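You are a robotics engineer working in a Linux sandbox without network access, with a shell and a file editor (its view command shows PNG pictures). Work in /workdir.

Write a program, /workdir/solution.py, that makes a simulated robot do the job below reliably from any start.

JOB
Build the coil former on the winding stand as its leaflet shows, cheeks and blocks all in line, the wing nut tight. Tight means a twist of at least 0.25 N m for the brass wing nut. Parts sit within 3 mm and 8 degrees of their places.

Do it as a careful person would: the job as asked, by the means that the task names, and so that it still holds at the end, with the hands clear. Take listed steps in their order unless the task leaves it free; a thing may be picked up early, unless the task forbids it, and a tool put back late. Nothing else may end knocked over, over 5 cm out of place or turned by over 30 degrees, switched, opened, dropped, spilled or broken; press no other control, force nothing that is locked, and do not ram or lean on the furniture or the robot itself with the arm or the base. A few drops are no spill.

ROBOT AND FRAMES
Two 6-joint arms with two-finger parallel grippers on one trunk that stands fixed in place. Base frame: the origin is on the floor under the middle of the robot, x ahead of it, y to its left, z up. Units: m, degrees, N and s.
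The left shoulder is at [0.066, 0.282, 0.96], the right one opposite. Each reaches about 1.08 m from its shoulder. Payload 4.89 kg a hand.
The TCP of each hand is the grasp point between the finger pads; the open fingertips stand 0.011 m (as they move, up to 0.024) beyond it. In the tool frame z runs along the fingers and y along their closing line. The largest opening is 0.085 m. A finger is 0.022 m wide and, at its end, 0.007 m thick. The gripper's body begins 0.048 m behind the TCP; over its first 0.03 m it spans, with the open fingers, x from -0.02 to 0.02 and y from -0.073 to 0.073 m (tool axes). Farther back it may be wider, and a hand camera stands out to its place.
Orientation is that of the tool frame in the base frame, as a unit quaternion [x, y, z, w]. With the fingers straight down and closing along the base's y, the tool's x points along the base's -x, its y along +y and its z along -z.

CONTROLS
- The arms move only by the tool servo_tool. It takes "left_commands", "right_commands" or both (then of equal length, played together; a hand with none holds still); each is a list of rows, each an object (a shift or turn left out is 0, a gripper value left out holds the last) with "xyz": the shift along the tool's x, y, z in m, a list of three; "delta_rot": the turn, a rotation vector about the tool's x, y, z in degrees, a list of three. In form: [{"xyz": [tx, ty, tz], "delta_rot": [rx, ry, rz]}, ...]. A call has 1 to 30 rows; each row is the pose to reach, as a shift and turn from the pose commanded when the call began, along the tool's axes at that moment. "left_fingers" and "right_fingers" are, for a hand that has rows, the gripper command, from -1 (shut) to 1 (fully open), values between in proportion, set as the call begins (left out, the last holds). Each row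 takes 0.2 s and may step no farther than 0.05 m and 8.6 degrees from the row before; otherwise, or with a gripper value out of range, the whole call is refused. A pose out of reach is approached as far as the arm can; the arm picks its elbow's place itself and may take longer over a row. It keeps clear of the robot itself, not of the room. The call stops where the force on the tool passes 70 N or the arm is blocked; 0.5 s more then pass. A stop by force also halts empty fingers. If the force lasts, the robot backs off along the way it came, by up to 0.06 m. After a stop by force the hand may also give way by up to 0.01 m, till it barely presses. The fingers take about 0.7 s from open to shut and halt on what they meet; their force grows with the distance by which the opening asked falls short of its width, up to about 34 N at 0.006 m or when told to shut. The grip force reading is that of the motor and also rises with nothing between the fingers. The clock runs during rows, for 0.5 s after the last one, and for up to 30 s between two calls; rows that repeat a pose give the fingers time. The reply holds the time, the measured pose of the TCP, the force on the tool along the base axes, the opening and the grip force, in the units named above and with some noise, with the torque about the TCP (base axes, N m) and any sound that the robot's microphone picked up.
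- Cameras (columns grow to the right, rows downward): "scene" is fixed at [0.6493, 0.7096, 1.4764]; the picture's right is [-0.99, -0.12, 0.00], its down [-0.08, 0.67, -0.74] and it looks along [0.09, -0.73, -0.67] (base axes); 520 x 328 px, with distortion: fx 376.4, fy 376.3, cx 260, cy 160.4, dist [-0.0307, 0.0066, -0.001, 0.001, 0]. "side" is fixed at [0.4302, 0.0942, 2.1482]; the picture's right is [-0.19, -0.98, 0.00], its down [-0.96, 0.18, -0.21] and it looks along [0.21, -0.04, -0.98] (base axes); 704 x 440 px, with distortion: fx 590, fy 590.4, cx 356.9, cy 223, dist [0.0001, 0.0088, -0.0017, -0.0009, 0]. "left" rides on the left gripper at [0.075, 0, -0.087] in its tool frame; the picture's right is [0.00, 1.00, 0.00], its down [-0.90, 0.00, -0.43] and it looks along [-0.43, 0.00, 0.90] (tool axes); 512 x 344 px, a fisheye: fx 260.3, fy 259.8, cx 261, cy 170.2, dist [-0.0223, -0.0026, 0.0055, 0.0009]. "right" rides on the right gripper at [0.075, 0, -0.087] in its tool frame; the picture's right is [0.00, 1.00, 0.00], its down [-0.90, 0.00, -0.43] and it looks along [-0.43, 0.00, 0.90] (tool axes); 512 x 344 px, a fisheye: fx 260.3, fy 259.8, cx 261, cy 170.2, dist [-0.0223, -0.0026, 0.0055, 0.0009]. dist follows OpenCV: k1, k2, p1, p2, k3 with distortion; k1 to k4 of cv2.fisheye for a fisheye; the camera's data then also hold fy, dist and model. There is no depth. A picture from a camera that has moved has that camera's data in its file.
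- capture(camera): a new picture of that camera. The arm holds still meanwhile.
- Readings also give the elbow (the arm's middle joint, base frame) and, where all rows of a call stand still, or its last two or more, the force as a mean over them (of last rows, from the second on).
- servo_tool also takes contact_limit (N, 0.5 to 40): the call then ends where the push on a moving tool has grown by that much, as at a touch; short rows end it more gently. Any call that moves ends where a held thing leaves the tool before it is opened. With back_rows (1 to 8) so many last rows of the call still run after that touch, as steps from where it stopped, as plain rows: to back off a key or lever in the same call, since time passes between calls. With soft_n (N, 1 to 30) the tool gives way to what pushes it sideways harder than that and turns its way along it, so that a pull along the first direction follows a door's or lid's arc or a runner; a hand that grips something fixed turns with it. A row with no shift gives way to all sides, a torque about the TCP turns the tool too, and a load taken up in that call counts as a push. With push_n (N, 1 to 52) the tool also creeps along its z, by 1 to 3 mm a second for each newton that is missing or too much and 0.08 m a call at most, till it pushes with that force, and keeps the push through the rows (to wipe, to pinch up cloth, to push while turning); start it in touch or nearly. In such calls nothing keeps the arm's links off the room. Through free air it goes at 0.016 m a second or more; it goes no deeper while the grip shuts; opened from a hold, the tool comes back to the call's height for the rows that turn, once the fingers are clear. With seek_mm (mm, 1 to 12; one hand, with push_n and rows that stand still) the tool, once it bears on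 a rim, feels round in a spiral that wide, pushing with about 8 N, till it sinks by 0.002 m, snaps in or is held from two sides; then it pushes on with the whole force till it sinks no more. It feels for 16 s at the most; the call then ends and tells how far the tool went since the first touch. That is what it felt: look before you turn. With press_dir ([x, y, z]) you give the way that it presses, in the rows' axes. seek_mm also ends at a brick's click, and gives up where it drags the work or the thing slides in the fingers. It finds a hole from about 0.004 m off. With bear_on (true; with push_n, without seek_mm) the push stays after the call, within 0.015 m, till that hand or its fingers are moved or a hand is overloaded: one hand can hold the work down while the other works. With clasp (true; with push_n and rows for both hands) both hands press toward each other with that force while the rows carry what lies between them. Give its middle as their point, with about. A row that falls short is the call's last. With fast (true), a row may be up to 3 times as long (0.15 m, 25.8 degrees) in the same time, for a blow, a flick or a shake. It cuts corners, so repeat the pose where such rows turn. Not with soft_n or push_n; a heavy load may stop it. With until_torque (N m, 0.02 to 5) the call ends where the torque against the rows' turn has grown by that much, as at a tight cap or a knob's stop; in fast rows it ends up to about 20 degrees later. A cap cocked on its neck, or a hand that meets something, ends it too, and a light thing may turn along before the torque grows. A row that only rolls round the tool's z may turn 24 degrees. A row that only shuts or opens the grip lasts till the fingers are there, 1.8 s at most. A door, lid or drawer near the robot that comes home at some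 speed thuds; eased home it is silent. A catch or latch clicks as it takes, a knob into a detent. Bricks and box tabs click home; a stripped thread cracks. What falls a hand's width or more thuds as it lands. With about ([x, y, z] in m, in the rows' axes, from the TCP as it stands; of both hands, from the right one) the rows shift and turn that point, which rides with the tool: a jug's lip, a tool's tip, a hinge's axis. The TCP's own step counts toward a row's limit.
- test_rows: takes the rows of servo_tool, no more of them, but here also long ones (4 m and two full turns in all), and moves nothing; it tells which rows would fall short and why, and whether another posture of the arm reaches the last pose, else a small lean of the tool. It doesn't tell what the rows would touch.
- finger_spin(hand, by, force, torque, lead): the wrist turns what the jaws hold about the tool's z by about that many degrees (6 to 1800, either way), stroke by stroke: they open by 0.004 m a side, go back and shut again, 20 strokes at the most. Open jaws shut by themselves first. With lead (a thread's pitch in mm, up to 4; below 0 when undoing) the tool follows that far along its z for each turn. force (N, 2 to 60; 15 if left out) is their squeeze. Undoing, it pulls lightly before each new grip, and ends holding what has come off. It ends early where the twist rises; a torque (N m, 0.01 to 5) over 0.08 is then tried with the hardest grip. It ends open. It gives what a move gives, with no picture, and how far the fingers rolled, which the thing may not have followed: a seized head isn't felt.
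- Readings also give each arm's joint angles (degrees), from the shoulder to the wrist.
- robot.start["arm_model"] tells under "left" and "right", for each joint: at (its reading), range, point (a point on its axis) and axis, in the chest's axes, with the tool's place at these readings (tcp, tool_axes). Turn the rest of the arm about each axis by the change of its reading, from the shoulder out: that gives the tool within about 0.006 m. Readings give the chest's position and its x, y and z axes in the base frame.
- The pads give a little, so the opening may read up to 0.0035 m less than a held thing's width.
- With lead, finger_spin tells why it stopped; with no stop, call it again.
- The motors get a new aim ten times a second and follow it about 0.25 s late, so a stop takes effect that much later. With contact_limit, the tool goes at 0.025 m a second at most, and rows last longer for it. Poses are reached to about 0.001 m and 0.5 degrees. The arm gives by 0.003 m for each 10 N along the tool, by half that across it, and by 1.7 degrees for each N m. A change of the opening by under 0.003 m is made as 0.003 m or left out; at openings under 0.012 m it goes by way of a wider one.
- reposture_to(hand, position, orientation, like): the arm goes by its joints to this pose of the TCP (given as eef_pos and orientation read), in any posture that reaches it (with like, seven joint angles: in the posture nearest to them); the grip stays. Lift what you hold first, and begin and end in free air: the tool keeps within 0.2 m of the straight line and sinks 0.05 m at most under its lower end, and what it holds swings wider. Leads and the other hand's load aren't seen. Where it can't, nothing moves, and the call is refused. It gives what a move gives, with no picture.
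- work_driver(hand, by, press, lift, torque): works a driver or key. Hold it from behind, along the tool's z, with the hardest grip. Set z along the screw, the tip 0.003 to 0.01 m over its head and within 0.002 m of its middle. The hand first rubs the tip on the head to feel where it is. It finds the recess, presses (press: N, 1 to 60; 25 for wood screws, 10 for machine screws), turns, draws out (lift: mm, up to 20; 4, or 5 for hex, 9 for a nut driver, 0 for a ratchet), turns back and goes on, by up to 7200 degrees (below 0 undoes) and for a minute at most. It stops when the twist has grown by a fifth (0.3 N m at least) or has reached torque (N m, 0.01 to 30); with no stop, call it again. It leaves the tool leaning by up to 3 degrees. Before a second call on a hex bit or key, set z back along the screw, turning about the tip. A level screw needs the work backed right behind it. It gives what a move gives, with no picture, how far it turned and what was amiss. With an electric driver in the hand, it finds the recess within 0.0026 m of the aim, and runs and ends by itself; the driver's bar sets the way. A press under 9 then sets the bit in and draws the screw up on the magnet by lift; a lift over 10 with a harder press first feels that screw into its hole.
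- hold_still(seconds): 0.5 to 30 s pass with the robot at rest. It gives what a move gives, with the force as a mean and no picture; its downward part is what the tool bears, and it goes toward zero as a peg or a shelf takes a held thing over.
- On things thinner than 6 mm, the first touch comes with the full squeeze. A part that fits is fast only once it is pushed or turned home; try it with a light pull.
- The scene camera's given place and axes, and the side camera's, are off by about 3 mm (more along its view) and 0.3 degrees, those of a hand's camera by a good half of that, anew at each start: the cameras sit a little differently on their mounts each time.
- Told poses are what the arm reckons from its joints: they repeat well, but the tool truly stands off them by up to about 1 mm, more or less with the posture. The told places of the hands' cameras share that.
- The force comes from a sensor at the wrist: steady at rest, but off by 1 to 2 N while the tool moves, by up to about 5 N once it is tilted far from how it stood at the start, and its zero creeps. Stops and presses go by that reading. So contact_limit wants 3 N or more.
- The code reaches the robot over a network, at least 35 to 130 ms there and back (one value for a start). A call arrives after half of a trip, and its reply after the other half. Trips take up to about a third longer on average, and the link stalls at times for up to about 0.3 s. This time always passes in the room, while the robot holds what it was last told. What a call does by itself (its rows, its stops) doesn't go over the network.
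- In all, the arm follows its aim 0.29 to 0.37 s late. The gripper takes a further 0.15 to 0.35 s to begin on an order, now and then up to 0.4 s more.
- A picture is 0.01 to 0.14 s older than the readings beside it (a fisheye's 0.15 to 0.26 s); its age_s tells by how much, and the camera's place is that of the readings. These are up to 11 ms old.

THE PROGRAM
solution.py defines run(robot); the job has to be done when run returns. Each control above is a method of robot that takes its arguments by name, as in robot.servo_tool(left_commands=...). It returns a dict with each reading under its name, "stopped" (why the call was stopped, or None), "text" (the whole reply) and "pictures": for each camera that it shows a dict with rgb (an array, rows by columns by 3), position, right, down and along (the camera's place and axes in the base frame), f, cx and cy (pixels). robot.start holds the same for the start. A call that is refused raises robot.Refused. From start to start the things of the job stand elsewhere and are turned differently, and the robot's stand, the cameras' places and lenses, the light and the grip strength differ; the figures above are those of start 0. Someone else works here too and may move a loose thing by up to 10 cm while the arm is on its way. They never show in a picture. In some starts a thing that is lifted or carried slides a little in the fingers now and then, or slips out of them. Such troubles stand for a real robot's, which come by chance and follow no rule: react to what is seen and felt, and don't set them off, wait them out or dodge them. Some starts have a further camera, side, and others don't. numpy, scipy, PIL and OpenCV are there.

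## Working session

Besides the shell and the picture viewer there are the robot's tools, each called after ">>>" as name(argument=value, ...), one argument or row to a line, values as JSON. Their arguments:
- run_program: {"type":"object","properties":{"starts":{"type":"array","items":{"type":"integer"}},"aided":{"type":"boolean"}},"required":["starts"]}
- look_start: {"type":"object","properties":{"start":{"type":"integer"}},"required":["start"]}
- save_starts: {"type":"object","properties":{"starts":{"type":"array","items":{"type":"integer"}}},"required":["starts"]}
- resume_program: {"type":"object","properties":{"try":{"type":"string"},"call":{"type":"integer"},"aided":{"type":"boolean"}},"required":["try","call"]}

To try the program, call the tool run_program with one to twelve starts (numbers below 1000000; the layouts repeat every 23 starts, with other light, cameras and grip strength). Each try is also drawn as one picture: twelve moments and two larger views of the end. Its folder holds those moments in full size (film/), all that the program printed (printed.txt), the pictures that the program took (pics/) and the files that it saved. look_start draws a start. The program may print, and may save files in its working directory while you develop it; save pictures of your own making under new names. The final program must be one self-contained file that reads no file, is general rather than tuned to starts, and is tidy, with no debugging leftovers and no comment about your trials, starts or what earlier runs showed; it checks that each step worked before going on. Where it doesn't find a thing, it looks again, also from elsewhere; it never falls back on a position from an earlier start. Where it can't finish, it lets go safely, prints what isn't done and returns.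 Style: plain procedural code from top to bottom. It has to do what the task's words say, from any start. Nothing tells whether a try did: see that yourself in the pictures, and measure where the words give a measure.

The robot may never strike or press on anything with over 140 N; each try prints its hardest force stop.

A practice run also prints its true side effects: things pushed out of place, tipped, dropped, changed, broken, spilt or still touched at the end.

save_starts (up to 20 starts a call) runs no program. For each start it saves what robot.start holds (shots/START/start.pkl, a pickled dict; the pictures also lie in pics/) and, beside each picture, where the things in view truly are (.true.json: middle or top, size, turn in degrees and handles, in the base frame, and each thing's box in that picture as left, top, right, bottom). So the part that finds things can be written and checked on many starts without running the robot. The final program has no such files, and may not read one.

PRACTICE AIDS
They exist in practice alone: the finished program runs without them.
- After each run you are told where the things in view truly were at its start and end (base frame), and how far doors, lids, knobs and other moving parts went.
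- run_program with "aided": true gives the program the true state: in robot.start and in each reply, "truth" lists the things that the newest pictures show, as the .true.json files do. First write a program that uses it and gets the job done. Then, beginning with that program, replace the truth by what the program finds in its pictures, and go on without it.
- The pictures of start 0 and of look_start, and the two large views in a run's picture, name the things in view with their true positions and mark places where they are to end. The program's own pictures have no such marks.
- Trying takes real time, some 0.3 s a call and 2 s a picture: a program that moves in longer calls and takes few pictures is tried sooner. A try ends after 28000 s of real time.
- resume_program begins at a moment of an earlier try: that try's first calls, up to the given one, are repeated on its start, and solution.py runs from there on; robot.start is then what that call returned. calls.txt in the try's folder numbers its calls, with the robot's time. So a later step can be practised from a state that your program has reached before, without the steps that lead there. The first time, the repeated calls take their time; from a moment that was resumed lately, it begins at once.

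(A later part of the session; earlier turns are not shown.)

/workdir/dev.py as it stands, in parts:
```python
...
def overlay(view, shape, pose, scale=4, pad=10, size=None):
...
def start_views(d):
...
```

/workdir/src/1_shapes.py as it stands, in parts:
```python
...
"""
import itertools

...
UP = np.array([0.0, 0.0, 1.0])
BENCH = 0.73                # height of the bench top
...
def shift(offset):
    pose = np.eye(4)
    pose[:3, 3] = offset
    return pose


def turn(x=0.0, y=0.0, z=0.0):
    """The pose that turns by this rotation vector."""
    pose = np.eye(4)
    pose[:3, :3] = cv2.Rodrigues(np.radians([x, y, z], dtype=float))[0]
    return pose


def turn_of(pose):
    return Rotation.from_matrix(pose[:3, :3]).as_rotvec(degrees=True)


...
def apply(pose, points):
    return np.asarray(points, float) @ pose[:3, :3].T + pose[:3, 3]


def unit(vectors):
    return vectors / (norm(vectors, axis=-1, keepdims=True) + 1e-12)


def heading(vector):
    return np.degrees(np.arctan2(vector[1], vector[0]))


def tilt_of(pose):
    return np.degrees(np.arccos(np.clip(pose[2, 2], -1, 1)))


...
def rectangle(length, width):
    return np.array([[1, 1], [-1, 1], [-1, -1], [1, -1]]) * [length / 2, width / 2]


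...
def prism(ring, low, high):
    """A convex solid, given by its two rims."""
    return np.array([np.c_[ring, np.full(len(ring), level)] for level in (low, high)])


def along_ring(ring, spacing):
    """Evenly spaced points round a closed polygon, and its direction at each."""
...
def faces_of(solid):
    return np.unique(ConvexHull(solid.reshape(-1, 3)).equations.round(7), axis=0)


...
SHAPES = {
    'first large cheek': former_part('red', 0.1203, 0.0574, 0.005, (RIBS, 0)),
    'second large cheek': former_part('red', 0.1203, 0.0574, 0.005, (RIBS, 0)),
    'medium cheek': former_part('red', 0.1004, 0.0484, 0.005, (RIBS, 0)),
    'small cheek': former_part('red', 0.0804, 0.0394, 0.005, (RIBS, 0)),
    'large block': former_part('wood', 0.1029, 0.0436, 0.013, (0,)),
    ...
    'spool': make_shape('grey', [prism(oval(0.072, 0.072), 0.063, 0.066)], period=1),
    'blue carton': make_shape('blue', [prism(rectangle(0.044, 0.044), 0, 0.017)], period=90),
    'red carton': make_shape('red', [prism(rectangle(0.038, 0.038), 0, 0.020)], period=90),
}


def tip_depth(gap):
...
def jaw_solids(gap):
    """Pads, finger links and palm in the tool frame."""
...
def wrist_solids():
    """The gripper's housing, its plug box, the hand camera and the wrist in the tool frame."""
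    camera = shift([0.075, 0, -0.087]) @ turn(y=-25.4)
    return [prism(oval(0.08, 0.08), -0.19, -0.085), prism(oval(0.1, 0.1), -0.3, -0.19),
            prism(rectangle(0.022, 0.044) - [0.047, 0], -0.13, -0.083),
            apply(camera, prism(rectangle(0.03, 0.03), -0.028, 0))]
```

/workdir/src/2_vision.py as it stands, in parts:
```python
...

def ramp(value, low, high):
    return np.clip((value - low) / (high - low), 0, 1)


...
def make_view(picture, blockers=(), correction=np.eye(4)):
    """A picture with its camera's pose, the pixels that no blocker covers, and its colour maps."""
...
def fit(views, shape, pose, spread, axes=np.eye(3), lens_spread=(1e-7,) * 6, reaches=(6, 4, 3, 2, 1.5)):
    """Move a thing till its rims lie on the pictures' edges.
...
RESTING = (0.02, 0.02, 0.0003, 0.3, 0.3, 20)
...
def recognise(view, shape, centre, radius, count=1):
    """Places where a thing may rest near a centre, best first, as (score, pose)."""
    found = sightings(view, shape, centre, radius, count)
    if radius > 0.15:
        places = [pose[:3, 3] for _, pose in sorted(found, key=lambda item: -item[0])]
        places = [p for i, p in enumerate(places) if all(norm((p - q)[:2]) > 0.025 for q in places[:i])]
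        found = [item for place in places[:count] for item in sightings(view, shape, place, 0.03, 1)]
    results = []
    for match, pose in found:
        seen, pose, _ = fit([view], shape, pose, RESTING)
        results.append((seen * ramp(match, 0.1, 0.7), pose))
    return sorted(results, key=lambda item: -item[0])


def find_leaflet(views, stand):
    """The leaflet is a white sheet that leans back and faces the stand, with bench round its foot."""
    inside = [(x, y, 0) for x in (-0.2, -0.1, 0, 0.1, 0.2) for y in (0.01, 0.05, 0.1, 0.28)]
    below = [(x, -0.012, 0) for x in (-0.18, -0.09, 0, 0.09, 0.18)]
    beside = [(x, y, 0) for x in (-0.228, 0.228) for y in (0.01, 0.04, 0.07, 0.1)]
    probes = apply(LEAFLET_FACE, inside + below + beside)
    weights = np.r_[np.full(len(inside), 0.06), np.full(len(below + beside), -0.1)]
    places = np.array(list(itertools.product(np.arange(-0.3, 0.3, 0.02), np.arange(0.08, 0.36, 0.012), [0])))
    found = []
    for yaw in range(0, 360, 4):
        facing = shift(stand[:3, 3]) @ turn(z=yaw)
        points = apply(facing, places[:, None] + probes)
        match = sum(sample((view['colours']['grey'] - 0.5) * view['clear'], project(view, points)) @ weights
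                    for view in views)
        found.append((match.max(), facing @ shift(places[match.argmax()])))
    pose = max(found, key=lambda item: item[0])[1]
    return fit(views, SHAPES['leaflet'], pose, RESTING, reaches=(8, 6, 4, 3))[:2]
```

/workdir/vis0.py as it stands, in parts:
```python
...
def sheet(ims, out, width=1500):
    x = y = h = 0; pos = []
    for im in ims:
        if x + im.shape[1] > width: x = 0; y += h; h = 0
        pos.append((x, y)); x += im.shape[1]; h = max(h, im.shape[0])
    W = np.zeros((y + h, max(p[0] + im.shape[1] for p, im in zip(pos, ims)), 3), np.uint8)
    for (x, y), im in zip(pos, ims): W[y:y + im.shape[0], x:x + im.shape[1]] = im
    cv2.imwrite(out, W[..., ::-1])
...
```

View /workdir/v/a.png

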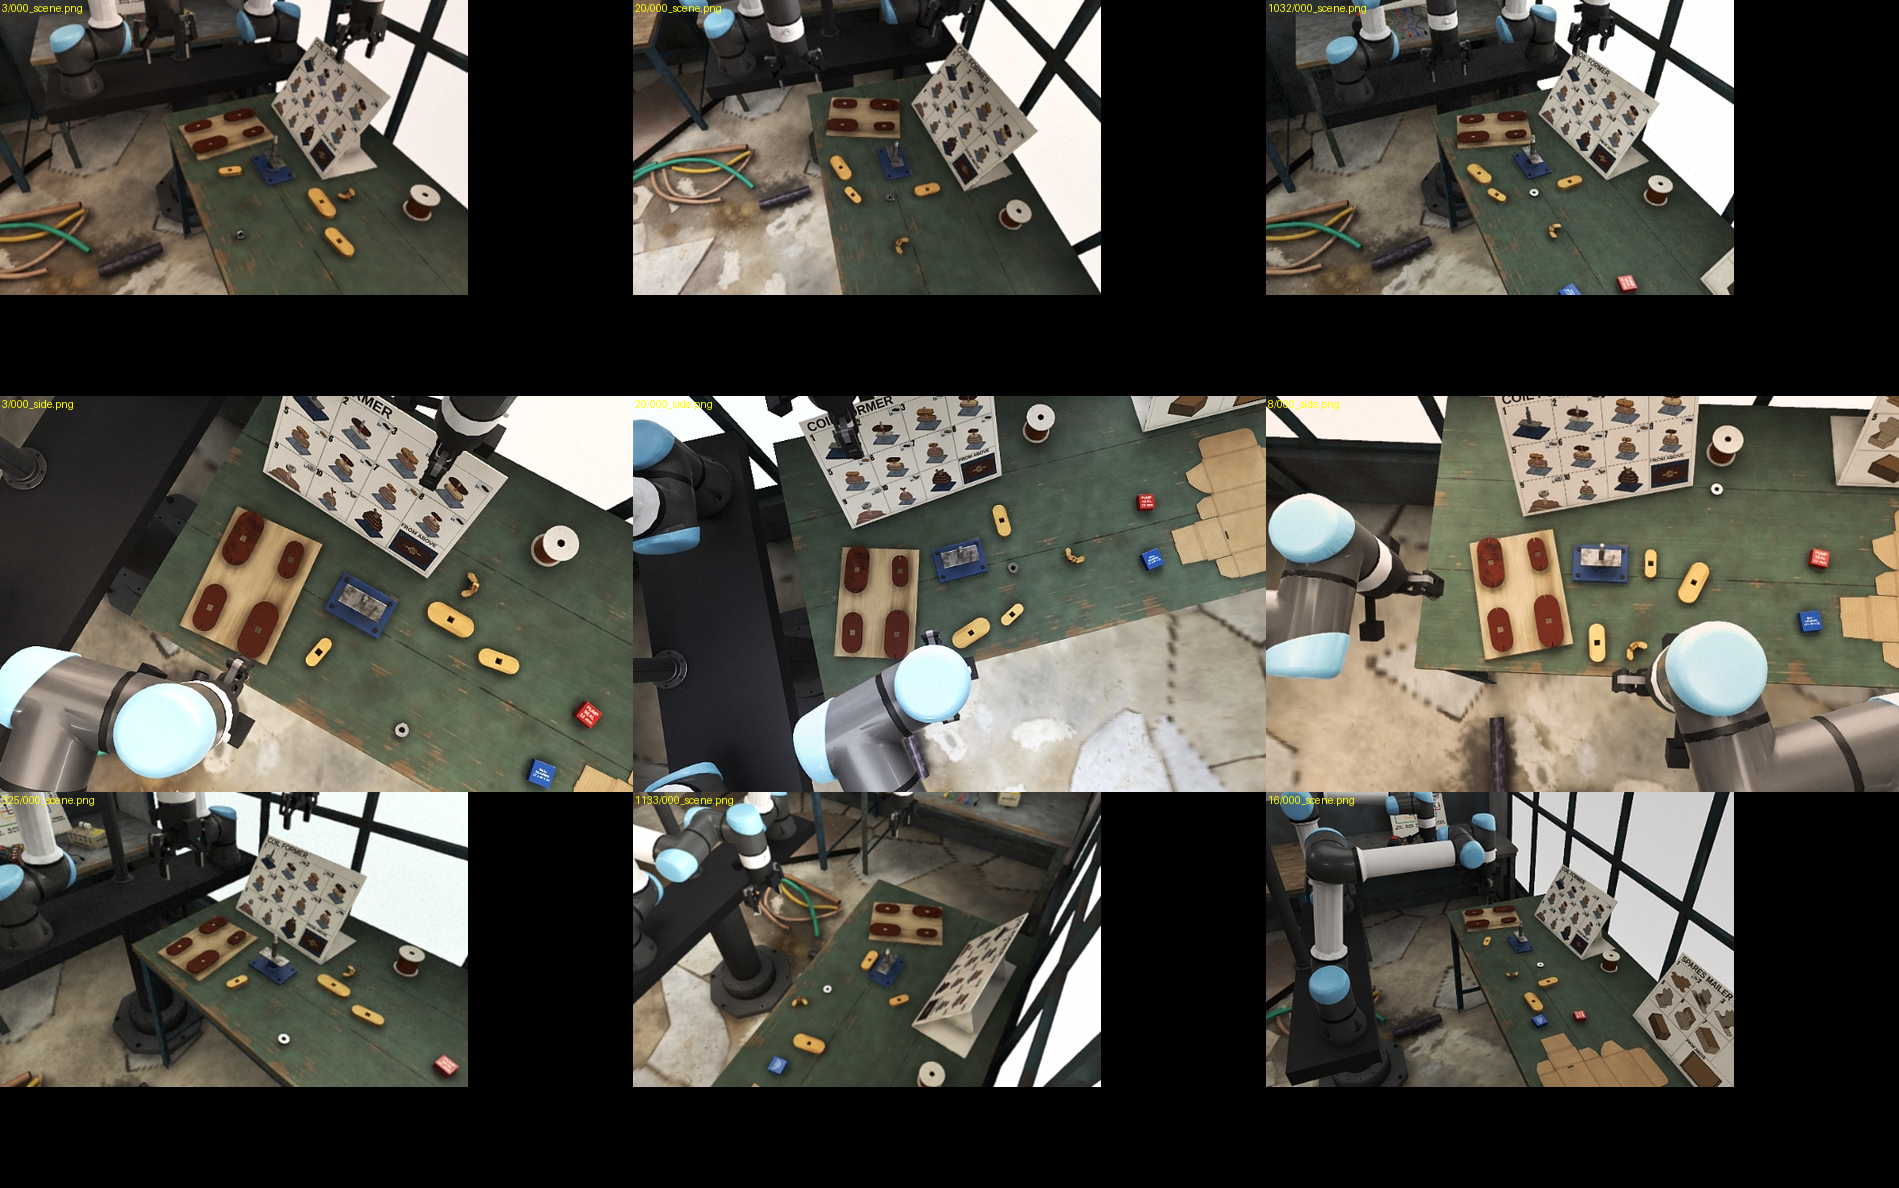

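```bash
cd /workdir && cat > src/3_arms.py <<'E'
# ---------------------------------------------------------------- the arms and the room round them

SIDES = {'left': 1, 'right': -1}
DOWN = turn(y=180)          # fingers down, hand camera on the robot's side
CAMERA = shift([0.075, 0, -0.087]) @ turn(y=-25.4)
WIDEST = 0.085


def arm_base(hand):
    return np.array([0.06, 0.42 * SIDES[hand], 0.96])


def other(hand):
    return 'left' if hand == 'right' else 'right'


def posture(hand, tool):
    """For a pose of the tool: the reach to spare, the roll of the wrist, and the corners of the arm."""
    wrist = apply(tool, UP * -0.242) - arm_base(hand)
    swing = heading(wrist) + SIDES[hand] * np.degrees(np.arcsin(0.134 / max(norm(wrist[:2]), 0.134)))
    out, across = turn(z=swing)[:3, :2].T
    link = unit(np.cross(tool[:3, 2], across))
    end = wrist - 0.1 * link
    stretch = np.hypot(end @ out, end[2])
    rise = np.arctan2(end[2], end @ out) + np.arccos(min(1, (stretch ** 2 + 0.425 ** 2 - 0.392 ** 2) / 0.85 / stretch))
    elbow, inward = 0.425 * (out * np.cos(rise) + UP * np.sin(rise)), -0.13 * SIDES[hand] * across
    corners = arm_base(hand) + np.array([inward, elbow + inward, elbow, end - inward, end, wrist])
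    return 0.817 - stretch, -heading(-link @ tool[:3, :3]), corners


def pointing(hand, position, direction, roll):
    """The pose whose fingers point this way, with the wrist at this roll."""
    level = unit(np.cross(direction, [-1, 0, 0]))
    tool = shift(position)
    tool[:3, :3] = np.c_[np.cross(level, direction), level, direction]
    return tool @ turn(z=roll - posture(hand, tool)[1])


def outward(hand, point):
    return unit((point - arm_base(hand)) * [1, 1, 0])


def leaning(hand, point, angle):
    """The turn that leans a hand at this point back toward its shoulder."""
    return turn(*np.cross(outward(hand, point), UP) * angle)


def within_reach(hand, tool):
    for _ in range(3):
        tool = shift(outward(hand, tool[:3, 3]) * min(0, posture(hand, tool)[0] - 0.004)) @ tool
    return tool


def skin(solids, spacing):
    """Points all over the sides of these solids."""
    return np.vstack([along_ring(low + (high - low) * share, spacing)[0] for low, high in solids
                      for share in np.linspace(0, 1, 2 + int(norm(high[0] - low[0]) / spacing))]
                     + [solid.reshape(-1, 3) for solid in solids])


@functools.cache
def hand_skin(gap):
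    return np.vstack([skin(jaw_solids(gap), 0.008), skin(wrist_solids(), 0.02)])


def hull_of(points, margin=0.0):
    return faces_of(points) - [0, 0, 0, margin], points.min(axis=0) - margin, points.max(axis=0) + margin


def obstacles(job, without=()):
    """Convex hulls round all known things. They reach down to the bench, so the way up from a free pose is free."""
    hulls = [hull_of(prism(rectangle(0.42, 1.2), 0.6, 0.82).reshape(-1, 3))]
    for name, pose in job['places'].items():
        for solid in SHAPES[name]['solids'] if name not in without else ():
            points = apply(pose, solid.reshape(-1, 3))
            hulls.append(hull_of(np.vstack([points, points * [1, 1, 0]]), MARGINS.get(name, 0)))
    return hulls


def clearance(hulls, points, radius=0.0):
    """The room that balls of this radius have, up to 0.04."""
    room = 0.04
    for faces, low, high in hulls:
        near = points[((points > low - radius - room) & (points < high + radius + room)).all(axis=1)]
        if len(near):
            room = min(room, (near @ faces[:, :3].T + faces[:, 3]).max(axis=1).min() - radius)
    return room


def room_round(hulls, hand, tool, points):
    """The room that the arm, and these points that ride with the tool, have."""
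    corners = posture(hand, tool)[2]
    links = np.linspace(corners[:-1], corners[1:], 9).reshape(-1, 3)
    return min(clearance(hulls, apply(tool, points)), clearance(hulls, links, 0.075))


def strain(hulls, hand, tool, gap):
    """How awkward a pose is; infinite where the arm cannot take it or would touch something."""
    spare, roll, corners = posture(hand, tool)
    if spare < 0.004 or abs(roll) > 170 or norm((corners[-1] - arm_base(hand))[:2]) < 0.3:
        return np.inf
    room = room_round(hulls, hand, tool, hand_skin(round(gap, 3)))
    if room < 0.002:
        return np.inf
    return 3 * ramp(room, 0.012, 0.002) ** 2 + ramp(spare, 0.025, 0.004) + ramp(abs(roll), 140, 170)


# ---------------------------------------------------------------- moving

def reading(job, hand, name):
    return np.array(job['readings'][f'{hand}_{name}'])


def tool_of(job, hand):
    tool = shift(reading(job, hand, 'eef_pos'))
    tool[:3, :3] = Rotation.from_quat(reading(job, hand, 'orientation')).as_matrix()
    return tool


def gap_of(job, hand):
    return float(reading(job, hand, 'finger_gap'))


def follow(job, hand, poses, gap=None, **options):
    """Go through these poses, a row each. False where the robot stopped on the way."""
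    if gap is not None:
        options[f'{hand}_fingers'] = float(np.clip(2 * gap / WIDEST - 1, -1, 1))
    for first in range(0, len(poses), 30):
        steps = inv(tool_of(job, hand)) @ np.array(poses[first:first + 30])
        options[f'{hand}_commands'] = [{'xyz': step[:3, 3].tolist(), 'delta_rot': turn_of(step).tolist()}
                                       for step in steps]
        job['readings'].update(job['robot'].servo_tool(**options))
        if job['readings']['stopped']:
            return False
    return True


def go_straight(job, hand, goal, stride=0.02, **options):
    start = tool_of(job, hand)
    way, angle = (goal - start)[:3, 3], turn_of(inv(start) @ goal)
    count = 1 + int(max(norm(way) / stride, norm(angle) / 7))
    poses = [shift(way * share) @ start @ turn(*angle * share) for share in np.arange(1, count + 1) / count]
    return follow(job, hand, [within_reach(hand, pose) for pose in poses], **options)


def raise_by(job, hand, height, stride=0.02, **options):
    return go_straight(job, hand, shift(UP * height) @ tool_of(job, hand), stride, **options)


def set_gap(job, hand, gap):
    follow(job, hand, [tool_of(job, hand)] * 3, gap)
    return gap_of(job, hand)


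def leg(hand, start, goal):
    """Rows from one pose to another that keep the wrist within its range."""
    rolls = posture(hand, start)[1], posture(hand, goal)[1]
    poses = [start]
    for share in np.linspace(0, 1, 121)[1:]:
        blend = start + (goal - start) * share
        poses.append(pointing(hand, blend[:3, 3], unit(blend[:3, 2]), rolls[0] + (rolls[1] - rolls[0]) * share))
    rows = [start]
    for pose, following in zip(poses[1:], poses[2:]):
        step = inv(rows[-1]) @ following
        if norm(step[:3, 3]) > 0.035 or norm(turn_of(step)) > 7.5:
            rows.append(pose)
    return [within_reach(hand, row) for row in rows[1:] + [goal]]


def route(job, hand, goal, gap):
    """Rows to a goal: straight where that is free, else over the things or nearer to the robot."""
    start, hulls = tool_of(job, hand), obstacles(job)
    points = hand_skin(round(max(gap or 0, gap_of(job, hand)), 3))
    if job['held']:
        name, held = job['held']
        points = np.vstack([points, apply(held, skin(SHAPES[name]['solids'], 0.008))])
    wanted = min(0.02, *(room_round(hulls, hand, end, points) - 0.002 for end in (start, goal)))
    routes = []
    for back, level in itertools.product((0, 0.12, 0.24), (0, 0.92, 0.98, 1.08)):
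        corners = [shift(UP * max(0, level - end[2, 3])) @ end for end in (start, goal)]
        if back:
            corners[1:1] = [shift(outward(hand, corner[:3, 3]) * -back) @ corner for corner in corners]
        rows = []
        for begin, end in itertools.pairwise([start] + corners + [goal]):
            if not np.allclose(begin, end):
                rows += rows[-1:] + leg(hand, begin, end)
        room = min([min(room_round(hulls, hand, row, points), apply(row, points)[:, 2].min() - BENCH)
                    for row in rows], default=wanted)
        if room >= wanted:
            return rows
        routes.append((room, rows))
    room, rows = max(routes, key=lambda item: item[0])
    if room < min(wanted, 0.002):
        raise RuntimeError(f'the {hand} hand finds no free way')
    return rows


def travel(job, hand, goal, gap=None):
    """Move a hand through free air. The other hand is first taken out of the way."""
    if job['working'] == other(hand):
        park(job, other(hand))
    job['working'] = hand
    if not follow(job, hand, route(job, hand, goal, gap), gap):
        raise RuntimeError(f"the {hand} hand was stopped: {job['readings']['stopped']}")


def park(job, hand):
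    """Draw a hand back and up, to where its camera overlooks the bench."""
    place = np.array([0.52, 0.33 * SIDES[hand], 1.17])
    travel(job, hand, shift(place) @ turn(z=-30 * SIDES[hand]) @ turn(y=-30) @ DOWN, WIDEST)
    job['working'] = None


def look(job, camera, blockers=()):
    picture = job['robot'].capture(camera=camera)['pictures'][camera]
    if camera not in SIDES:
        return make_view(picture)
    jaws = [apply(tool_of(job, camera), solid) for solid in jaw_solids(gap_of(job, camera))]
    return make_view(picture, jaws + list(blockers), job['lenses'][camera])


def viewpoint(job, hand, target, distance, yaws):
    """A free pose from which a hand's camera sees a point, as nearly upright as can be; None if there is none."""
    hulls = obstacles(job)
    for lean, yaw in itertools.product((0, 12, 24, 36), yaws):
        facing = leaning(hand, target, lean) @ turn(z=yaw) @ DOWN
        tool = shift(target - apply(facing @ CAMERA @ turn(y=8), UP * distance)) @ facing
        if strain(hulls, hand, tool, WIDEST) < 0.8:
            return tool
    return None


E
sed -i 's/^import itertools/import functools\nimport itertools/' src/1_shapes.py
python3 - <<'E'
s=open('/workdir/src/1_shapes.py').read()
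s=s.replace("""period=90),
}
""","""period=90),
}
MARGINS = {'leaflet': 0.02, 'spool': 0.01, 'blue carton': 0.004, 'red carton': 0.004}
CAMERA = shift([0.075, 0, -0.087]) @ turn(y=-25.4)
""")
s=s.replace("    camera = shift([0.075, 0, -0.087]) @ turn(y=-25.4)\n","").replace("apply(camera, prism","apply(CAMERA, prism")
open('/workdir/src/1_shapes.py','w').write(s)
s=open('/workdir/src/3_arms.py').read()
s=s.replace("CAMERA = shift([0.075, 0, -0.087]) @ turn(y=-25.4)\n","")
open('/workdir/src/3_arms.py','w').write(s)
s=open('/workdir/src/2_vision.py').read()
s=s.replace("""    pose = max(found, key=lambda item: item[0])[1]
    return fit(views, SHAPES['leaflet'], pose, RESTING, reaches=(8, 6, 4, 3))[:2]
""","""    fits = [fit(views, SHAPES['leaflet'], pose, RESTING, reaches=(8, 6, 4, 3))[:2] for _, pose in best_first(found)[:20]]
    return best_first(fits)[0]
""")
s=s.replace("sorted(found, key=lambda item: -item[0])","best_first(found)").replace("sorted(results, key=lambda item: -item[0])","best_first(results)")
s=s.replace("def ramp(","def best_first(scored):\n    return sorted(scored, key=lambda item: -item[0])\n\n\ndef ramp(")
open('/workdir/src/2_vision.py','w').write(s)
E
cat > t.py <<'E'
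exec(open('dev.py').read())
for s in (0,1,5):
    d=pickle.load(open(f'shots/{s}/start.pkl','rb')); job={'readings':d}
    for h in SIDES:
        T=tool_of(job,h); sp,r,c=posture(h,T); print(h,sp,r,d[h+'_joint angles'][-1],c[2],d[h+'_elbow'],posture(h,T@turn(z=20))[1], posture(h,pointing(h,[.7,0,.9],unit(np.array([.3,.4,-1])),77))[1])
t=time.time(); print(len(hand_skin(.05)),time.time()-t)
for s in (830,4,527,3,20):
    d=pickle.load(open(f'shots/{s}/start.pkl','rb')); v=start_views(d)
    st=recognise(v['scene'],SHAPES['stand'],[.75,0],.5,3)[0][1]
    t=time.time(); sc,p=find_leaflet([v[k] for k in('scene','left','right')],st); print(s,sc,p[:3,3],heading(p[:,0]),time.time()-t)
E
python3 t.py
```

```text
left 0.30377566547145085 2.5551405189510947 -2.5 [-0.03  0.42  1.38] [-0.026, 0.409, 1.376] 22.555140518951095 77.0
right 0.2737439390016698 9.403991191721177 9.4 [ 0.11 -0.41  1.38] [0.1081, -0.4051, 1.3822] 29.40399119172118 77.0
left 0.221793739419615 0.9349869960773127 -1.0 [0.13 0.42 1.38] [0.134, 0.4138, 1.3788] 20.93498699607731 77.0
right 0.23103541711426745 16.363358246363966 16.3 [ 0.11 -0.41  1.38] [0.107, -0.3989, 1.3819] 36.36335824636397 77.0
left 0.20660431145865576 15.583697960202164 -15.6 [0.15 0.44 1.38] [0.1471, 0.4368, 1.376] 35.583697960202166 77.0
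right 0.20969503696158664 18.212547657614934 18.2 [ 0.12 -0.4   1.38] [0.1199, -0.393, 1.3798] 38.212547657614934 77.0
1481 0.003141164779663086
830 0.7047432305413196 [1.08 0.05 0.73] -90.67773924135368 0.7331888675689697
4 0.8638338890418042 [ 1.04 -0.05  0.73] -89.3919972582082 0.7146508693695068
527 0.57737368775527 [1.05 0.19 0.73] -89.98925481660537 0.6946816444396973
3 0.519397207772381 [0.52 0.23 0.73] -3.325037557198477 0.7109484672546387
20 0.705003656761096 [0.59 0.27 0.73] 6.202284814208303 0.757805585861206
```

```bash
cd /workdir && cat > src/4_search.py <<'E'
# ---------------------------------------------------------------- finding things

def yaws_near(yaw):
    return [yaw + change for change in (0, 30, -30, 60, -60, 90, -90, 130, -130)]


def hands_for(point):
    return sorted(SIDES, key=lambda hand: norm(point - arm_base(hand)))


def look_at(job, target, distance, hands=None, yaw=0):
    """A picture of a point from the first hand that can get there; None if none can."""
    for hand in hands or hands_for(target):
        tool = viewpoint(job, hand, target, distance, yaws_near(yaw))
        if tool is not None:
            travel(job, hand, tool, WIDEST)
            return look(job, hand)
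    return None


def find_stand(job):
    """Find the stand, and the leaflet behind it, from high above."""
    for hand in SIDES:
        raise_by(job, hand, 1.17 - tool_of(job, hand)[2, 3], 0.04)
        park(job, hand)
    for roll in (25, -50, 0):
        views = [look(job, camera) for camera in job['robot'].start['pictures']]
        score, stand = best_first(agreed(views, SHAPES['stand'], (0.75, 0), 0.55) + [(0, None)])[0]
        if score > 0.6:
            job['places'].update(stand=stand, leaflet=find_leaflet(views, stand)[1])
            return views
        for hand in SIDES:
            go_straight(job, hand, tool_of(job, hand) @ turn(z=roll * SIDES[hand]))
    raise RuntimeError('the winding stand is nowhere to be seen')


def agreed(views, shape, centre, radius):
    """Places of a thing, best first; what other pictures see at the same place adds to a place's score."""
    places = []
    for score, pose in best_first(item for view in views for item in recognise(view, shape, centre, radius, 3)):
        same = [place for place in places if norm((place[1] - pose)[:2, 3]) < 0.02]
        if not same:
            places.append([score, pose, 0.5])
        else:
            same[0][0] += score * same[0][2]
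            same[0][2] /= 2
    return best_first((score, pose) for score, pose, _ in places)


def measure_stand(job, hand):
    """Look at the bare stand from several sides. That tells where it is for this arm, and how its camera sits."""
    stand, views = job['places']['stand'], []
    for yaw, distance in ((-100, 0.14), (-45, 0.2), (0, 0.14), (45, 0.2), (100, 0.14)):
        views.append(look_at(job, apply(stand, UP * 0.085), distance, [hand], yaw))
    views = [view for view in views if view]
    spread, lens_spread = (0.02, 0.02, 0.001, 0.2, 0.2, 20), (0.002, 0.002, 0.003, 0.3, 0.3, 0.3)
    if len(views) >= 3:
        seen, stand, lens = fit(views, SHAPES['stand'], stand, spread, lens_spread=lens_spread,
                                reaches=(16, 12, 8, 6, 4, 3, 2, 2, 1.5))
        if seen > 0.45:
            job['places']['stand'], job['stands'][hand], job['lenses'][hand] = stand, stand, lens


E
cat > devtail.py <<'E'


# ================= development only
import pickle, time, traceback
np.set_printoptions(precision=4, suppress=True, linewidth=200)
LOG = []
_look = look
def look(job, camera, blockers=()):
    view = _look(job, camera, blockers)
    who = [f.name for f in traceback.extract_stack()[-4:-1]]
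    rec = {k: v for k, v in view.items() if k not in ('colours', 'clear', 'pose')}
    rec['rgb'] = view['rgb'].astype(np.uint8)
    LOG.append(dict(who=who, camera=camera, pic=rec, lens=job['lenses'].get(camera), places=dict(job['places']), held=job['held'], stands=dict(job['stands']),
                    tool=tool_of(job, camera) if camera in SIDES else None, gap=gap_of(job, camera) if camera in SIDES else None, call=CALLS[0]))
    print(f'   [look {len(LOG) - 1} call {CALLS[0]}] {camera} {who}')
    return view
CALLS = [0]
class Counter:
    def __init__(self, robot): self._r = robot
    def __getattr__(self, k):
        v = getattr(self._r, k)
        if k in ('start', 'Refused'): return v
        def f(**a):
            CALLS[0] += 1
            r = v(**a)
            if k == 'servo_tool' and (r['stopped'] or VERBOSE[0] or 'out of reach' in r['text']):
                h = 'left' if 'left_commands' in a else 'right'
                extra = [l for l in r['text'].split('\n') if not l.startswith(('left_', 'right_', 'chest', 't:')) and 'allow a turn' not in l]
                print(f'   [call {CALLS[0]}] t', r['t'], h, len(a[h + '_commands']), r[h + '_eef_pos'], 'F', r[h + '_force'], 'T', r[h + '_ft_torque'], 'gap', r[h + '_finger_gap'], r[h + '_grip_force'], 'j7', r[h + '_joint angles'][-1], ' '.join(extra)[:200])
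            return r
        return f
VERBOSE = [0]
def brief(x):
    if isinstance(x, np.ndarray) and x.shape == (4, 4): return f'<{x[:3, 3]} yaw {heading(x[:, 0]):.1f} tilt {tilt_of(x):.1f}>'
    if isinstance(x, dict): return 'view' if 'rgb' in x else 'job' if 'robot' in x else 'shape' if 'solids' in x else '{' + ', '.join(f'{k}: {brief(v)}' for k, v in x.items()) + '}'
    if isinstance(x, (list, tuple)): return '[' + ', '.join(brief(v) for v in x[:6]) + ']'
    if isinstance(x, (float, np.floating)): return f'{x:.4f}'
    return str(x)
def trace(name, verbose=False):
    if name not in globals(): return
    g = globals()[name]
    def f(*a, **k):
        VERBOSE[0] += verbose
        try: r = g(*a, **k)
        finally: VERBOSE[0] -= verbose
        print(f'{name}({", ".join(v for v in a if isinstance(v, str))}) @{CALLS[0]} -> {brief(r)}')
        return r
    globals()[name] = f
for n in TRACE: trace(n)
for n in TRACE_V: trace(n, True)
_run = run
def run(robot):
    t = time.time(), time.process_time()
    try: _run(Counter(robot))
    finally:
        pickle.dump(LOG, open('log.pkl', 'wb'))
        print('calls', CALLS[0], 'looks', len(LOG), 'real', round(time.time() - t[0]), 'cpu', round(time.process_time() - t[1]))
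E
cat > e5.py <<'E'
def run(robot):
    job = {'robot': robot, 'readings': dict(robot.start), 'places': {}, 'stands': {}, 'held': None, 'working': None,
           'lenses': {hand: np.eye(4) for hand in SIDES}}
    find_stand(job)
    print(brief(job['places']))
    for hand in SIDES:
        measure_stand(job, hand)
        print(hand, brief(job['stands'].get(hand)), job['lenses'][hand][:3, 3], turn_of(job['lenses'][hand]))
    for x, y in ((0.27, 0), (0, 0), (-0.27, 0)):
        look_at(job, apply(job['places']['stand'], [x, y, 0]), 0.36)
TRACE = ['viewpoint']; TRACE_V = []
E
cat src/[0-9]*.py e5.py devtail.py > solution.py
```

```text
(no output)
```

>>> run_program(
  starts=[0,3,15],
)

```text
start 0: the program ran to its end; ended at 67 s after 38 calls; force stops 0; side effects: none; picture: runs/009_start0/film.png
truly, at the start (base frame, m): large former cheek middle [0.828, 0.29, 0.75], turned 1.0 degrees; large former block middle [0.769, -0.127, 0.736], turned 180.0 degrees; large former cheek middle [0.673, 0.173, 0.75], turned 3.0 degrees; medium former block middle [0.697, 0.002, 0.736], turned 42.0 degrees; medium former cheek middle [0.669, 0.283, 0.75], turned 5.0 degrees; small former block middle [0.94, -0.088, 0.736], turned -147.0 degrees; small former cheek middle [0.833, 0.18, 0.75], turned 7.0 degrees; steel clamp collar middle [0.695, -0.225, 0.735], turned -35.0 degrees; brass wing nut middle [0.81, -0.296, 0.742], turned -75.0 degrees; blue bearing carton middle [0.73, -0.47, 0.738], turned -82.0 degrees
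truly, at the end (base frame, m): large former cheek middle [0.828, 0.29, 0.75], turned 1.0 degrees; large former block middle [0.769, -0.127, 0.736], turned 180.0 degrees; large former cheek middle [0.673, 0.173, 0.75], turned 3.0 degrees; medium former block middle [0.697, 0.002, 0.736], turned 42.0 degrees; medium former cheek middle [0.669, 0.283, 0.75], turned 5.0 degrees; small former block middle [0.94, -0.088, 0.736], turned -147.0 degrees; small former cheek middle [0.833, 0.18, 0.75], turned 7.0 degrees; steel clamp collar middle [0.695, -0.225, 0.735], turned -35.0 degrees; brass wing nut middle [0.81, -0.296, 0.742], turned -75.0 degrees; blue bearing carton middle [0.73, -0.47, 0.738], turned -82.0 degrees; red seal carton middle [0.88, -0.5, 0.74], turned -102.0 degrees; white wire spool middle [1.15, -0.28, 0.763], turned -90.0 degrees; brown spares mailer left inner wall middle [0.745, -0.577, 0.731], turned to -0.0 degrees (shut 90.0, open 0.0); brown spares mailer left wall top middle [0.745, -0.61, 0.731], turned to -0.0 degrees (shut 90.0, open 0.0)
truly, parts that move: brown spares mailer left inner wall turns from 90 (shut) to 0 (open) degrees: -0 at the start, -0 to -0 on the way, -0 at the end; brown spares mailer left wall top turns from 90 (shut) to 0 (open) degrees: -0 at the start, -0 to -0 on the way, -0 at the end
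   [look 0 call 5] scene ['run', 'run', 'find_stand']
   [look 1 call 6] right ['run', 'run', 'find_stand']
   [look 2 call 7] left ['run', 'run', 'find_stand']
   [look 3 call 8] side ['run', 'run', 'find_stand']
{stand: <[0.8456 0.0152 0.73  ] yaw 89.4 tilt 0.1>, leaflet: <[1.0343 0.0965 0.7289] yaw -93.7 tilt 0.5>}
viewpoint(left) @8 -> <[ 0.8397 -0.0174  0.8616] yaw 80.0 tilt 180.0>
   [look 4 call 10] left ['run', 'measure_stand', 'look_at']
viewpoint(left) @10 -> <[0.8415 0.0005 0.9189] yaw 75.0 tilt 180.0>
   [look 5 call 12] left ['run', 'measure_stand', 'look_at']
viewpoint(left) @12 -> <[0.8741 0.0318 0.8616] yaw -150.0 tilt 180.0>
   [look 6 call 14] left ['run', 'measure_stand', 'look_at']
viewpoint(left) @14 -> <[0.8562 0.0259 0.9189] yaw -135.0 tilt 180.0>
   [look 7 call 16] left ['run', 'measure_stand', 'look_at']
viewpoint(left) @16 -> <[0.8397 0.0478 0.8616] yaw -80.0 tilt 180.0>
   [look 8 call 18] left ['run', 'measure_stand', 'look_at']
left <[0.8498 0.0094 0.7301] yaw 90.2 tilt 0.1> [ 0.0017 -0.002  -0.001 ] [-0.2051 -0.226  -0.4241]
viewpoint(right) @18 -> <[ 0.8439 -0.0231  0.8617] yaw 80.0 tilt 180.0>
   [look 9 call 21] right ['run', 'measure_stand', 'look_at']
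viewpoint(right) @21 -> <[ 0.8457 -0.0052  0.919 ] yaw 75.0 tilt 180.0>
   [look 10 call 23] right ['run', 'measure_stand', 'look_at']
viewpoint(right) @23 -> <[ 0.8662 -0.0192  0.8617] yaw 120.0 tilt 180.0>
   [look 11 call 25] right ['run', 'measure_stand', 'look_at']
viewpoint(right) @25 -> <[ 0.851  -0.0056  0.919 ] yaw 95.0 tilt 180.0>
   [look 12 call 27] right ['run', 'measure_stand', 'look_at']
viewpoint(right) @27 -> <[0.8284 0.0349 0.8617] yaw -50.0 tilt 180.0>
   [look 13 call 30] right ['run', 'measure_stand', 'look_at']
right <[0.8504 0.0091 0.7299] yaw 90.0 tilt 0.5> [ 0.0009 -0.001  -0.0013] [-0.5319 -0.1252  0.1478]
viewpoint(left) @30 -> <[0.8179 0.2791 0.9849] yaw 180.0 tilt 180.0>
   [look 14 call 33] left ['run', 'run', 'look_at']
viewpoint(left) @33 -> <[0.8178 0.0091 0.9865] yaw 180.0 tilt 180.0>
   [look 15 call 35] left ['run', 'run', 'look_at']
viewpoint(right) @35 -> <[ 0.8176 -0.2609  0.9881] yaw 180.0 tilt 180.0>
   [look 16 call 38] right ['run', 'run', 'look_at']
calls 38 looks 17 real 42 cpu 3

start 3: the program ran to its end; ended at 54 s after 36 calls; force stops 0; side effects: none; picture: runs/009_start3/film.png
truly, at the start (base frame, m): large former cheek middle [0.357, 0.101, 0.75], turned 93.0 degrees; large former block middle [0.817, 0.165, 0.736], turned -1.0 degrees; large former cheek middle [0.481, -0.049, 0.75], turned 95.0 degrees; medium former block middle [0.943, 0.137, 0.736], turned 9.0 degrees; medium former cheek middle [0.371, -0.059, 0.75], turned 97.0 degrees; small former block middle [0.611, -0.028, 0.736], turned -102.0 degrees; small former cheek middle [0.467, 0.11, 0.75], turned 99.0 degrees; steel clamp collar middle [0.836, -0.082, 0.735], turned -150.0 degrees; brass wing nut middle [0.82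, 0.247, 0.742], turned -81.0 degrees; coil former leaflet middle [0.533, 0.33, 0.863], turned -4.0 degrees; ribbed parts board middle [0.419, 0.026, 0.739], turned 5.0 degrees; white wire spool middle [0.93, 0.4, 0.763], turned 0.0 degrees
truly, at the end (base frame, m): large former cheek middle [0.357, 0.101, 0.75], turned 93.0 degrees; large former block middle [0.817, 0.165, 0.736], turned -1.0 degrees; large former cheek middle [0.481, -0.049, 0.75], turned 95.0 degrees; medium former block middle [0.943, 0.137, 0.736], turned 9.0 degrees; medium former cheek middle [0.371, -0.059, 0.75], turned 97.0 degrees; small former block middle [0.611, -0.028, 0.736], turned -102.0 degrees; small former cheek middle [0.467, 0.11, 0.75], turned 99.0 degrees; steel clamp collar middle [0.836, -0.082, 0.735], turned -150.0 degrees; brass wing nut middle [0.82, 0.247, 0.742], turned -81.0 degrees; ribbed parts board middle [0.419, 0.026, 0.739], turned 5.0 degrees; coil former leaflet middle [0.533, 0.33, 0.863], turned -4.0 degrees
   [look 0 call 5] scene ['run', 'run', 'find_stand']
   [look 1 call 6] right ['run', 'run', 'find_stand']
   [look 2 call 7] left ['run', 'run', 'find_stand']
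   [look 3 call 8] side ['run', 'run', 'find_stand']
{stand: <[0.642  0.1015 0.73  ] yaw 0.6 tilt 0.1>, leaflet: <[0.5215 0.2303 0.7293] yaw -3.9 tilt 0.8>}
viewpoint(left) @8 -> <[0.6362 0.0689 0.8616] yaw 80.0 tilt 180.0>
   [look 4 call 10] left ['run', 'measure_stand', 'look_at']
viewpoint(left) @10 -> <[0.6526 0.0908 0.9189] yaw 135.0 tilt 180.0>
   [look 5 call 12] left ['run', 'measure_stand', 'look_at']
viewpoint(left) @12 -> <[0.675  0.1016 0.8616] yaw 180.0 tilt 180.0>
   [look 6 call 14] left ['run', 'measure_stand', 'look_at']
viewpoint(left) @14 -> <[0.6526 0.1123 0.9189] yaw -135.0 tilt 180.0>
   [look 7 call 16] left ['run', 'measure_stand', 'look_at']
viewpoint(left) @16 -> <[0.6362 0.1342 0.8616] yaw -80.0 tilt 180.0>
   [look 8 call 18] left ['run', 'measure_stand', 'look_at']
left <[0.6406 0.1005 0.7306] yaw -0.4 tilt 0.2> [ 0.0006 -0.0001  0.0025] [-0.2501 -0.5161  0.1715]
viewpoint(right) @18 -> <[0.6345 0.0678 0.8622] yaw 80.0 tilt 180.0>
   [look 9 call 21] right ['run', 'measure_stand', 'look_at']
viewpoint(right) @21 -> <[0.651  0.0897 0.9194] yaw 135.0 tilt 180.0>
   [look 10 call 23] right ['run', 'measure_stand', 'look_at']
viewpoint(right) @23 -> <[0.6734 0.1005 0.8622] yaw 180.0 tilt 180.0>
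   [look 11 call 25] right ['run', 'measure_stand', 'look_at']
viewpoint(right) @25 -> <[0.651  0.1112 0.9194] yaw -135.0 tilt 180.0>
   [look 12 call 27] right ['run', 'measure_stand', 'look_at']
viewpoint(right) @27 -> <[0.6345 0.1331 0.8622] yaw -80.0 tilt 180.0>
   [look 13 call 29] right ['run', 'measure_stand', 'look_at']
right <[0.6415 0.1001 0.7311] yaw 0.1 tilt 0.3> [-0.0024 -0.      0.0054] [-0.0475  0.2331  0.0696]
viewpoint(left) @29 -> <[0.8295 0.1189 0.9765] yaw -179.6 tilt 168.0>
   [look 14 call 32] left ['run', 'run', 'look_at']
viewpoint(left) @32 -> <[0.6088 0.1001 0.9876] yaw 180.0 tilt 180.0>
   [look 15 call 34] left ['run', 'run', 'look_at']
viewpoint(left) @34 -> <[0.3388 0.0998 0.9867] yaw 180.0 tilt 180.0>
   [look 16 call 36] left ['run', 'run', 'look_at']
calls 36 looks 17 real 38 cpu 3

start 15: the program ran to its end; ended at 59 s after 37 calls; force stops 0; side effects: none; picture: runs/009_start15/film.png
truly, at the start (base frame, m): large former cheek middle [0.959, 0.265, 0.75], turned -19.0 degrees; large former block middle [0.84, -0.142, 0.736], turned -56.0 degrees; large former cheek middle [0.774, 0.207, 0.75], turned -17.0 degrees; medium former block middle [0.727, -0.258, 0.736], turned -113.0 degrees; medium former cheek middle [0.806, 0.312, 0.75], turned -15.0 degrees; small former block middle [0.716, 0.005, 0.736], turned 50.0 degrees; small former cheek middle [0.927, 0.16, 0.75], turned -13.0 degrees; steel clamp collar middle [0.802, -0.006, 0.735], turned -19.0 degrees; brass wing nut middle [0.828, -0.266, 0.742], turned -48.0 degrees; ribbed parts board middle [0.866, 0.236, 0.739], turned -107.0 degrees
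truly, at the end (base frame, m): large former cheek middle [0.959, 0.265, 0.75], turned -19.0 degrees; large former block middle [0.84, -0.142, 0.736], turned -56.0 degrees; large former cheek middle [0.774, 0.207, 0.75], turned -17.0 degrees; medium former block middle [0.727, -0.258, 0.736], turned -113.0 degrees; medium former cheek middle [0.806, 0.312, 0.75], turned -15.0 degrees; small former block middle [0.716, 0.005, 0.736], turned 50.0 degrees; small former cheek middle [0.927, 0.16, 0.75], turned -13.0 degrees; steel clamp collar middle [0.802, -0.006, 0.735], turned -19.0 degrees; brass wing nut middle [0.828, -0.266, 0.742], turned -48.0 degrees; blue bearing carton middle [0.78, -0.47, 0.738], turned -82.0 degrees; red seal carton middle [0.93, -0.5, 0.74], turned -102.0 degrees; white wire spool middle [1.2, -0.28, 0.763], turned -90.0 degrees; brown spares mailer left inner wall middle [0.795, -0.576, 0.731], turned to -0.0 degrees (shut 90.0, open 0.0); brown spares mailer left wall top middle [0.795, -0.61, 0.731], turned to -0.0 degrees (shut 90.0, open 0.0)
truly, parts that move: brown spares mailer left inner wall turns from 90 (shut) to 0 (open) degrees: -0 at the start, -0 to -0 on the way, -0 at the end; brown spares mailer left wall top turns from 90 (shut) to 0 (open) degrees: -0 at the start, -0 to -0 on the way, -0 at the end
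   [look 0 call 5] scene ['run', 'run', 'find_stand']
   [look 1 call 6] right ['run', 'run', 'find_stand']
   [look 2 call 7] left ['run', 'run', 'find_stand']
   [look 3 call 8] side ['run', 'run', 'find_stand']
{stand: <[0.9016 0.0066 0.73  ] yaw 89.5 tilt 0.1>, leaflet: <[1.0817 0.0417 0.7294] yaw -90.5 tilt 0.7>}
viewpoint(left) @8 -> <[ 0.8869 -0.0216  0.8625] yaw 79.7 tilt 168.0>
   [look 4 call 10] left ['run', 'measure_stand', 'look_at']
viewpoint(left) @10 -> <[0.8926 0.0056 0.9196] yaw 134.6 tilt 168.0>
   [look 5 call 12] left ['run', 'measure_stand', 'look_at']
viewpoint(left) @12 -> <[0.9254 0.0112 0.8668] yaw -179.5 tilt 168.0>
   [look 6 call 14] left ['run', 'measure_stand', 'look_at']
viewpoint(left) @14 -> <[0.8928 0.027  0.9176] yaw -134.6 tilt 168.0>
   [look 7 call 16] left ['run', 'measure_stand', 'look_at']
viewpoint(left) @16 -> <[0.8875 0.0434 0.8565] yaw -80.6 tilt 168.0>
   [look 8 call 18] left ['run', 'measure_stand', 'look_at']
left <[0.9011 0.01   0.7305] yaw 90.3 tilt 0.3> [-0.0005 -0.0033  0.0027] [-0.2111  0.3426 -0.1289]
viewpoint(right) @18 -> <[ 0.8867 -0.0268  0.857 ] yaw 80.6 tilt 168.0>
   [look 9 call 21] right ['run', 'measure_stand', 'look_at']
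viewpoint(right) @21 -> <[ 0.8922 -0.0106  0.9181] yaw 134.6 tilt 168.0>
   [look 10 call 23] right ['run', 'measure_stand', 'look_at']
viewpoint(right) @23 -> <[ 0.9205 -0.0111  0.8649] yaw 149.4 tilt 168.0>
   [look 11 call 25] right ['run', 'measure_stand', 'look_at']
viewpoint(right) @25 -> <[0.892  0.0108 0.9201] yaw -134.6 tilt 168.0>
   [look 12 call 27] right ['run', 'measure_stand', 'look_at']
viewpoint(right) @27 -> <[0.8862 0.0382 0.8631] yaw -79.6 tilt 168.0>
   [look 13 call 29] right ['run', 'measure_stand', 'look_at']
right <[0.9014 0.0092 0.7302] yaw 89.7 tilt 0.4> [-0.0003  0.0019 -0.0016] [-0.0815  0.2924  0.2714]
viewpoint(left) @29 -> <[0.87   0.2792 0.986 ] yaw 180.0 tilt 180.0>
   [look 14 call 32] left ['run', 'run', 'look_at']
viewpoint(left) @32 -> <[0.8214 0.0323 0.975 ] yaw -179.5 tilt 168.0>
   [look 15 call 34] left ['run', 'run', 'look_at']
viewpoint(right) @34 -> <[ 0.8674 -0.2608  0.9874] yaw 180.0 tilt 180.0>
   [look 16 call 37] right ['run', 'run', 'look_at']
calls 37 looks 17 real 41 cpu 3
```

```bash
cd /workdir && cat >> dev.py <<'E'

def load(run):
    return pickle.load(open(f'/workdir/runs/{run}/log.pkl','rb'))
def view_of(e, lens=None, blockers=()):
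    if e['tool'] is None: return make_view(e['pic'])
    return make_view(e['pic'], [apply(e['tool'], s) for s in jaw_solids(e['gap'])]+list(blockers), e['lens'] if lens is None else lens)
def brief(x): return f'<{(x[:3, 3]*1000).round(1)} yaw {heading(x[:, 0]):.1f} tilt {tilt_of(x):.1f}>'
E
grep -n "def sheet" -A12 vis0.py
cat > t.py <<'E'
exec(open('dev.py').read())
ims=[]
for run in ('009_start0','009_start3'):
    L=load(run)
    for e in L[4:14]:
        h=e['camera']; lens=[x['lens'] for x in L if x['camera']==h][-1]
        if np.allclose(lens,np.eye(4)): continue
        ims.append(overlay(view_of(e,lens),SHAPES['stand'],L[-1]['stands'][h],size=380))
sheet(ims,'v/a.png',1900)
E
python3 t.py
```

```text
59:def sheet(ims, out, width=1500):
60-    x = y = h = 0; pos = []
61-    for im in ims:
62-        if x + im.shape[1] > width: x = 0; y += h; h = 0
63-        pos.append((x, y)); x += im.shape[1]; h = max(h, im.shape[0])
64-    W = np.zeros((y + h, max(p[0] + im.shape[1] for p, im in zip(pos, ims)), 3), np.uint8)
65-    for (x, y), im in zip(pos, ims): W[y:y + im.shape[0], x:x + im.shape[1]] = im
66-    cv2.imwrite(out, W[..., ::-1])
67-def shapefit(pics, model, x0, sig, reaches=(6, 4, 3, 2, 2, 2), mutual=False, spacing=0.002, hiders=lambda p: ()):
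68-    """x[:6] = camera correction; model(x[6:]) -> pieces; shape-aware through nearest hull edge"""
69-    x = np.array(x0, float); sig = np.array(sig, float)
70-    for reach in reaches:
71-        obs = []
```

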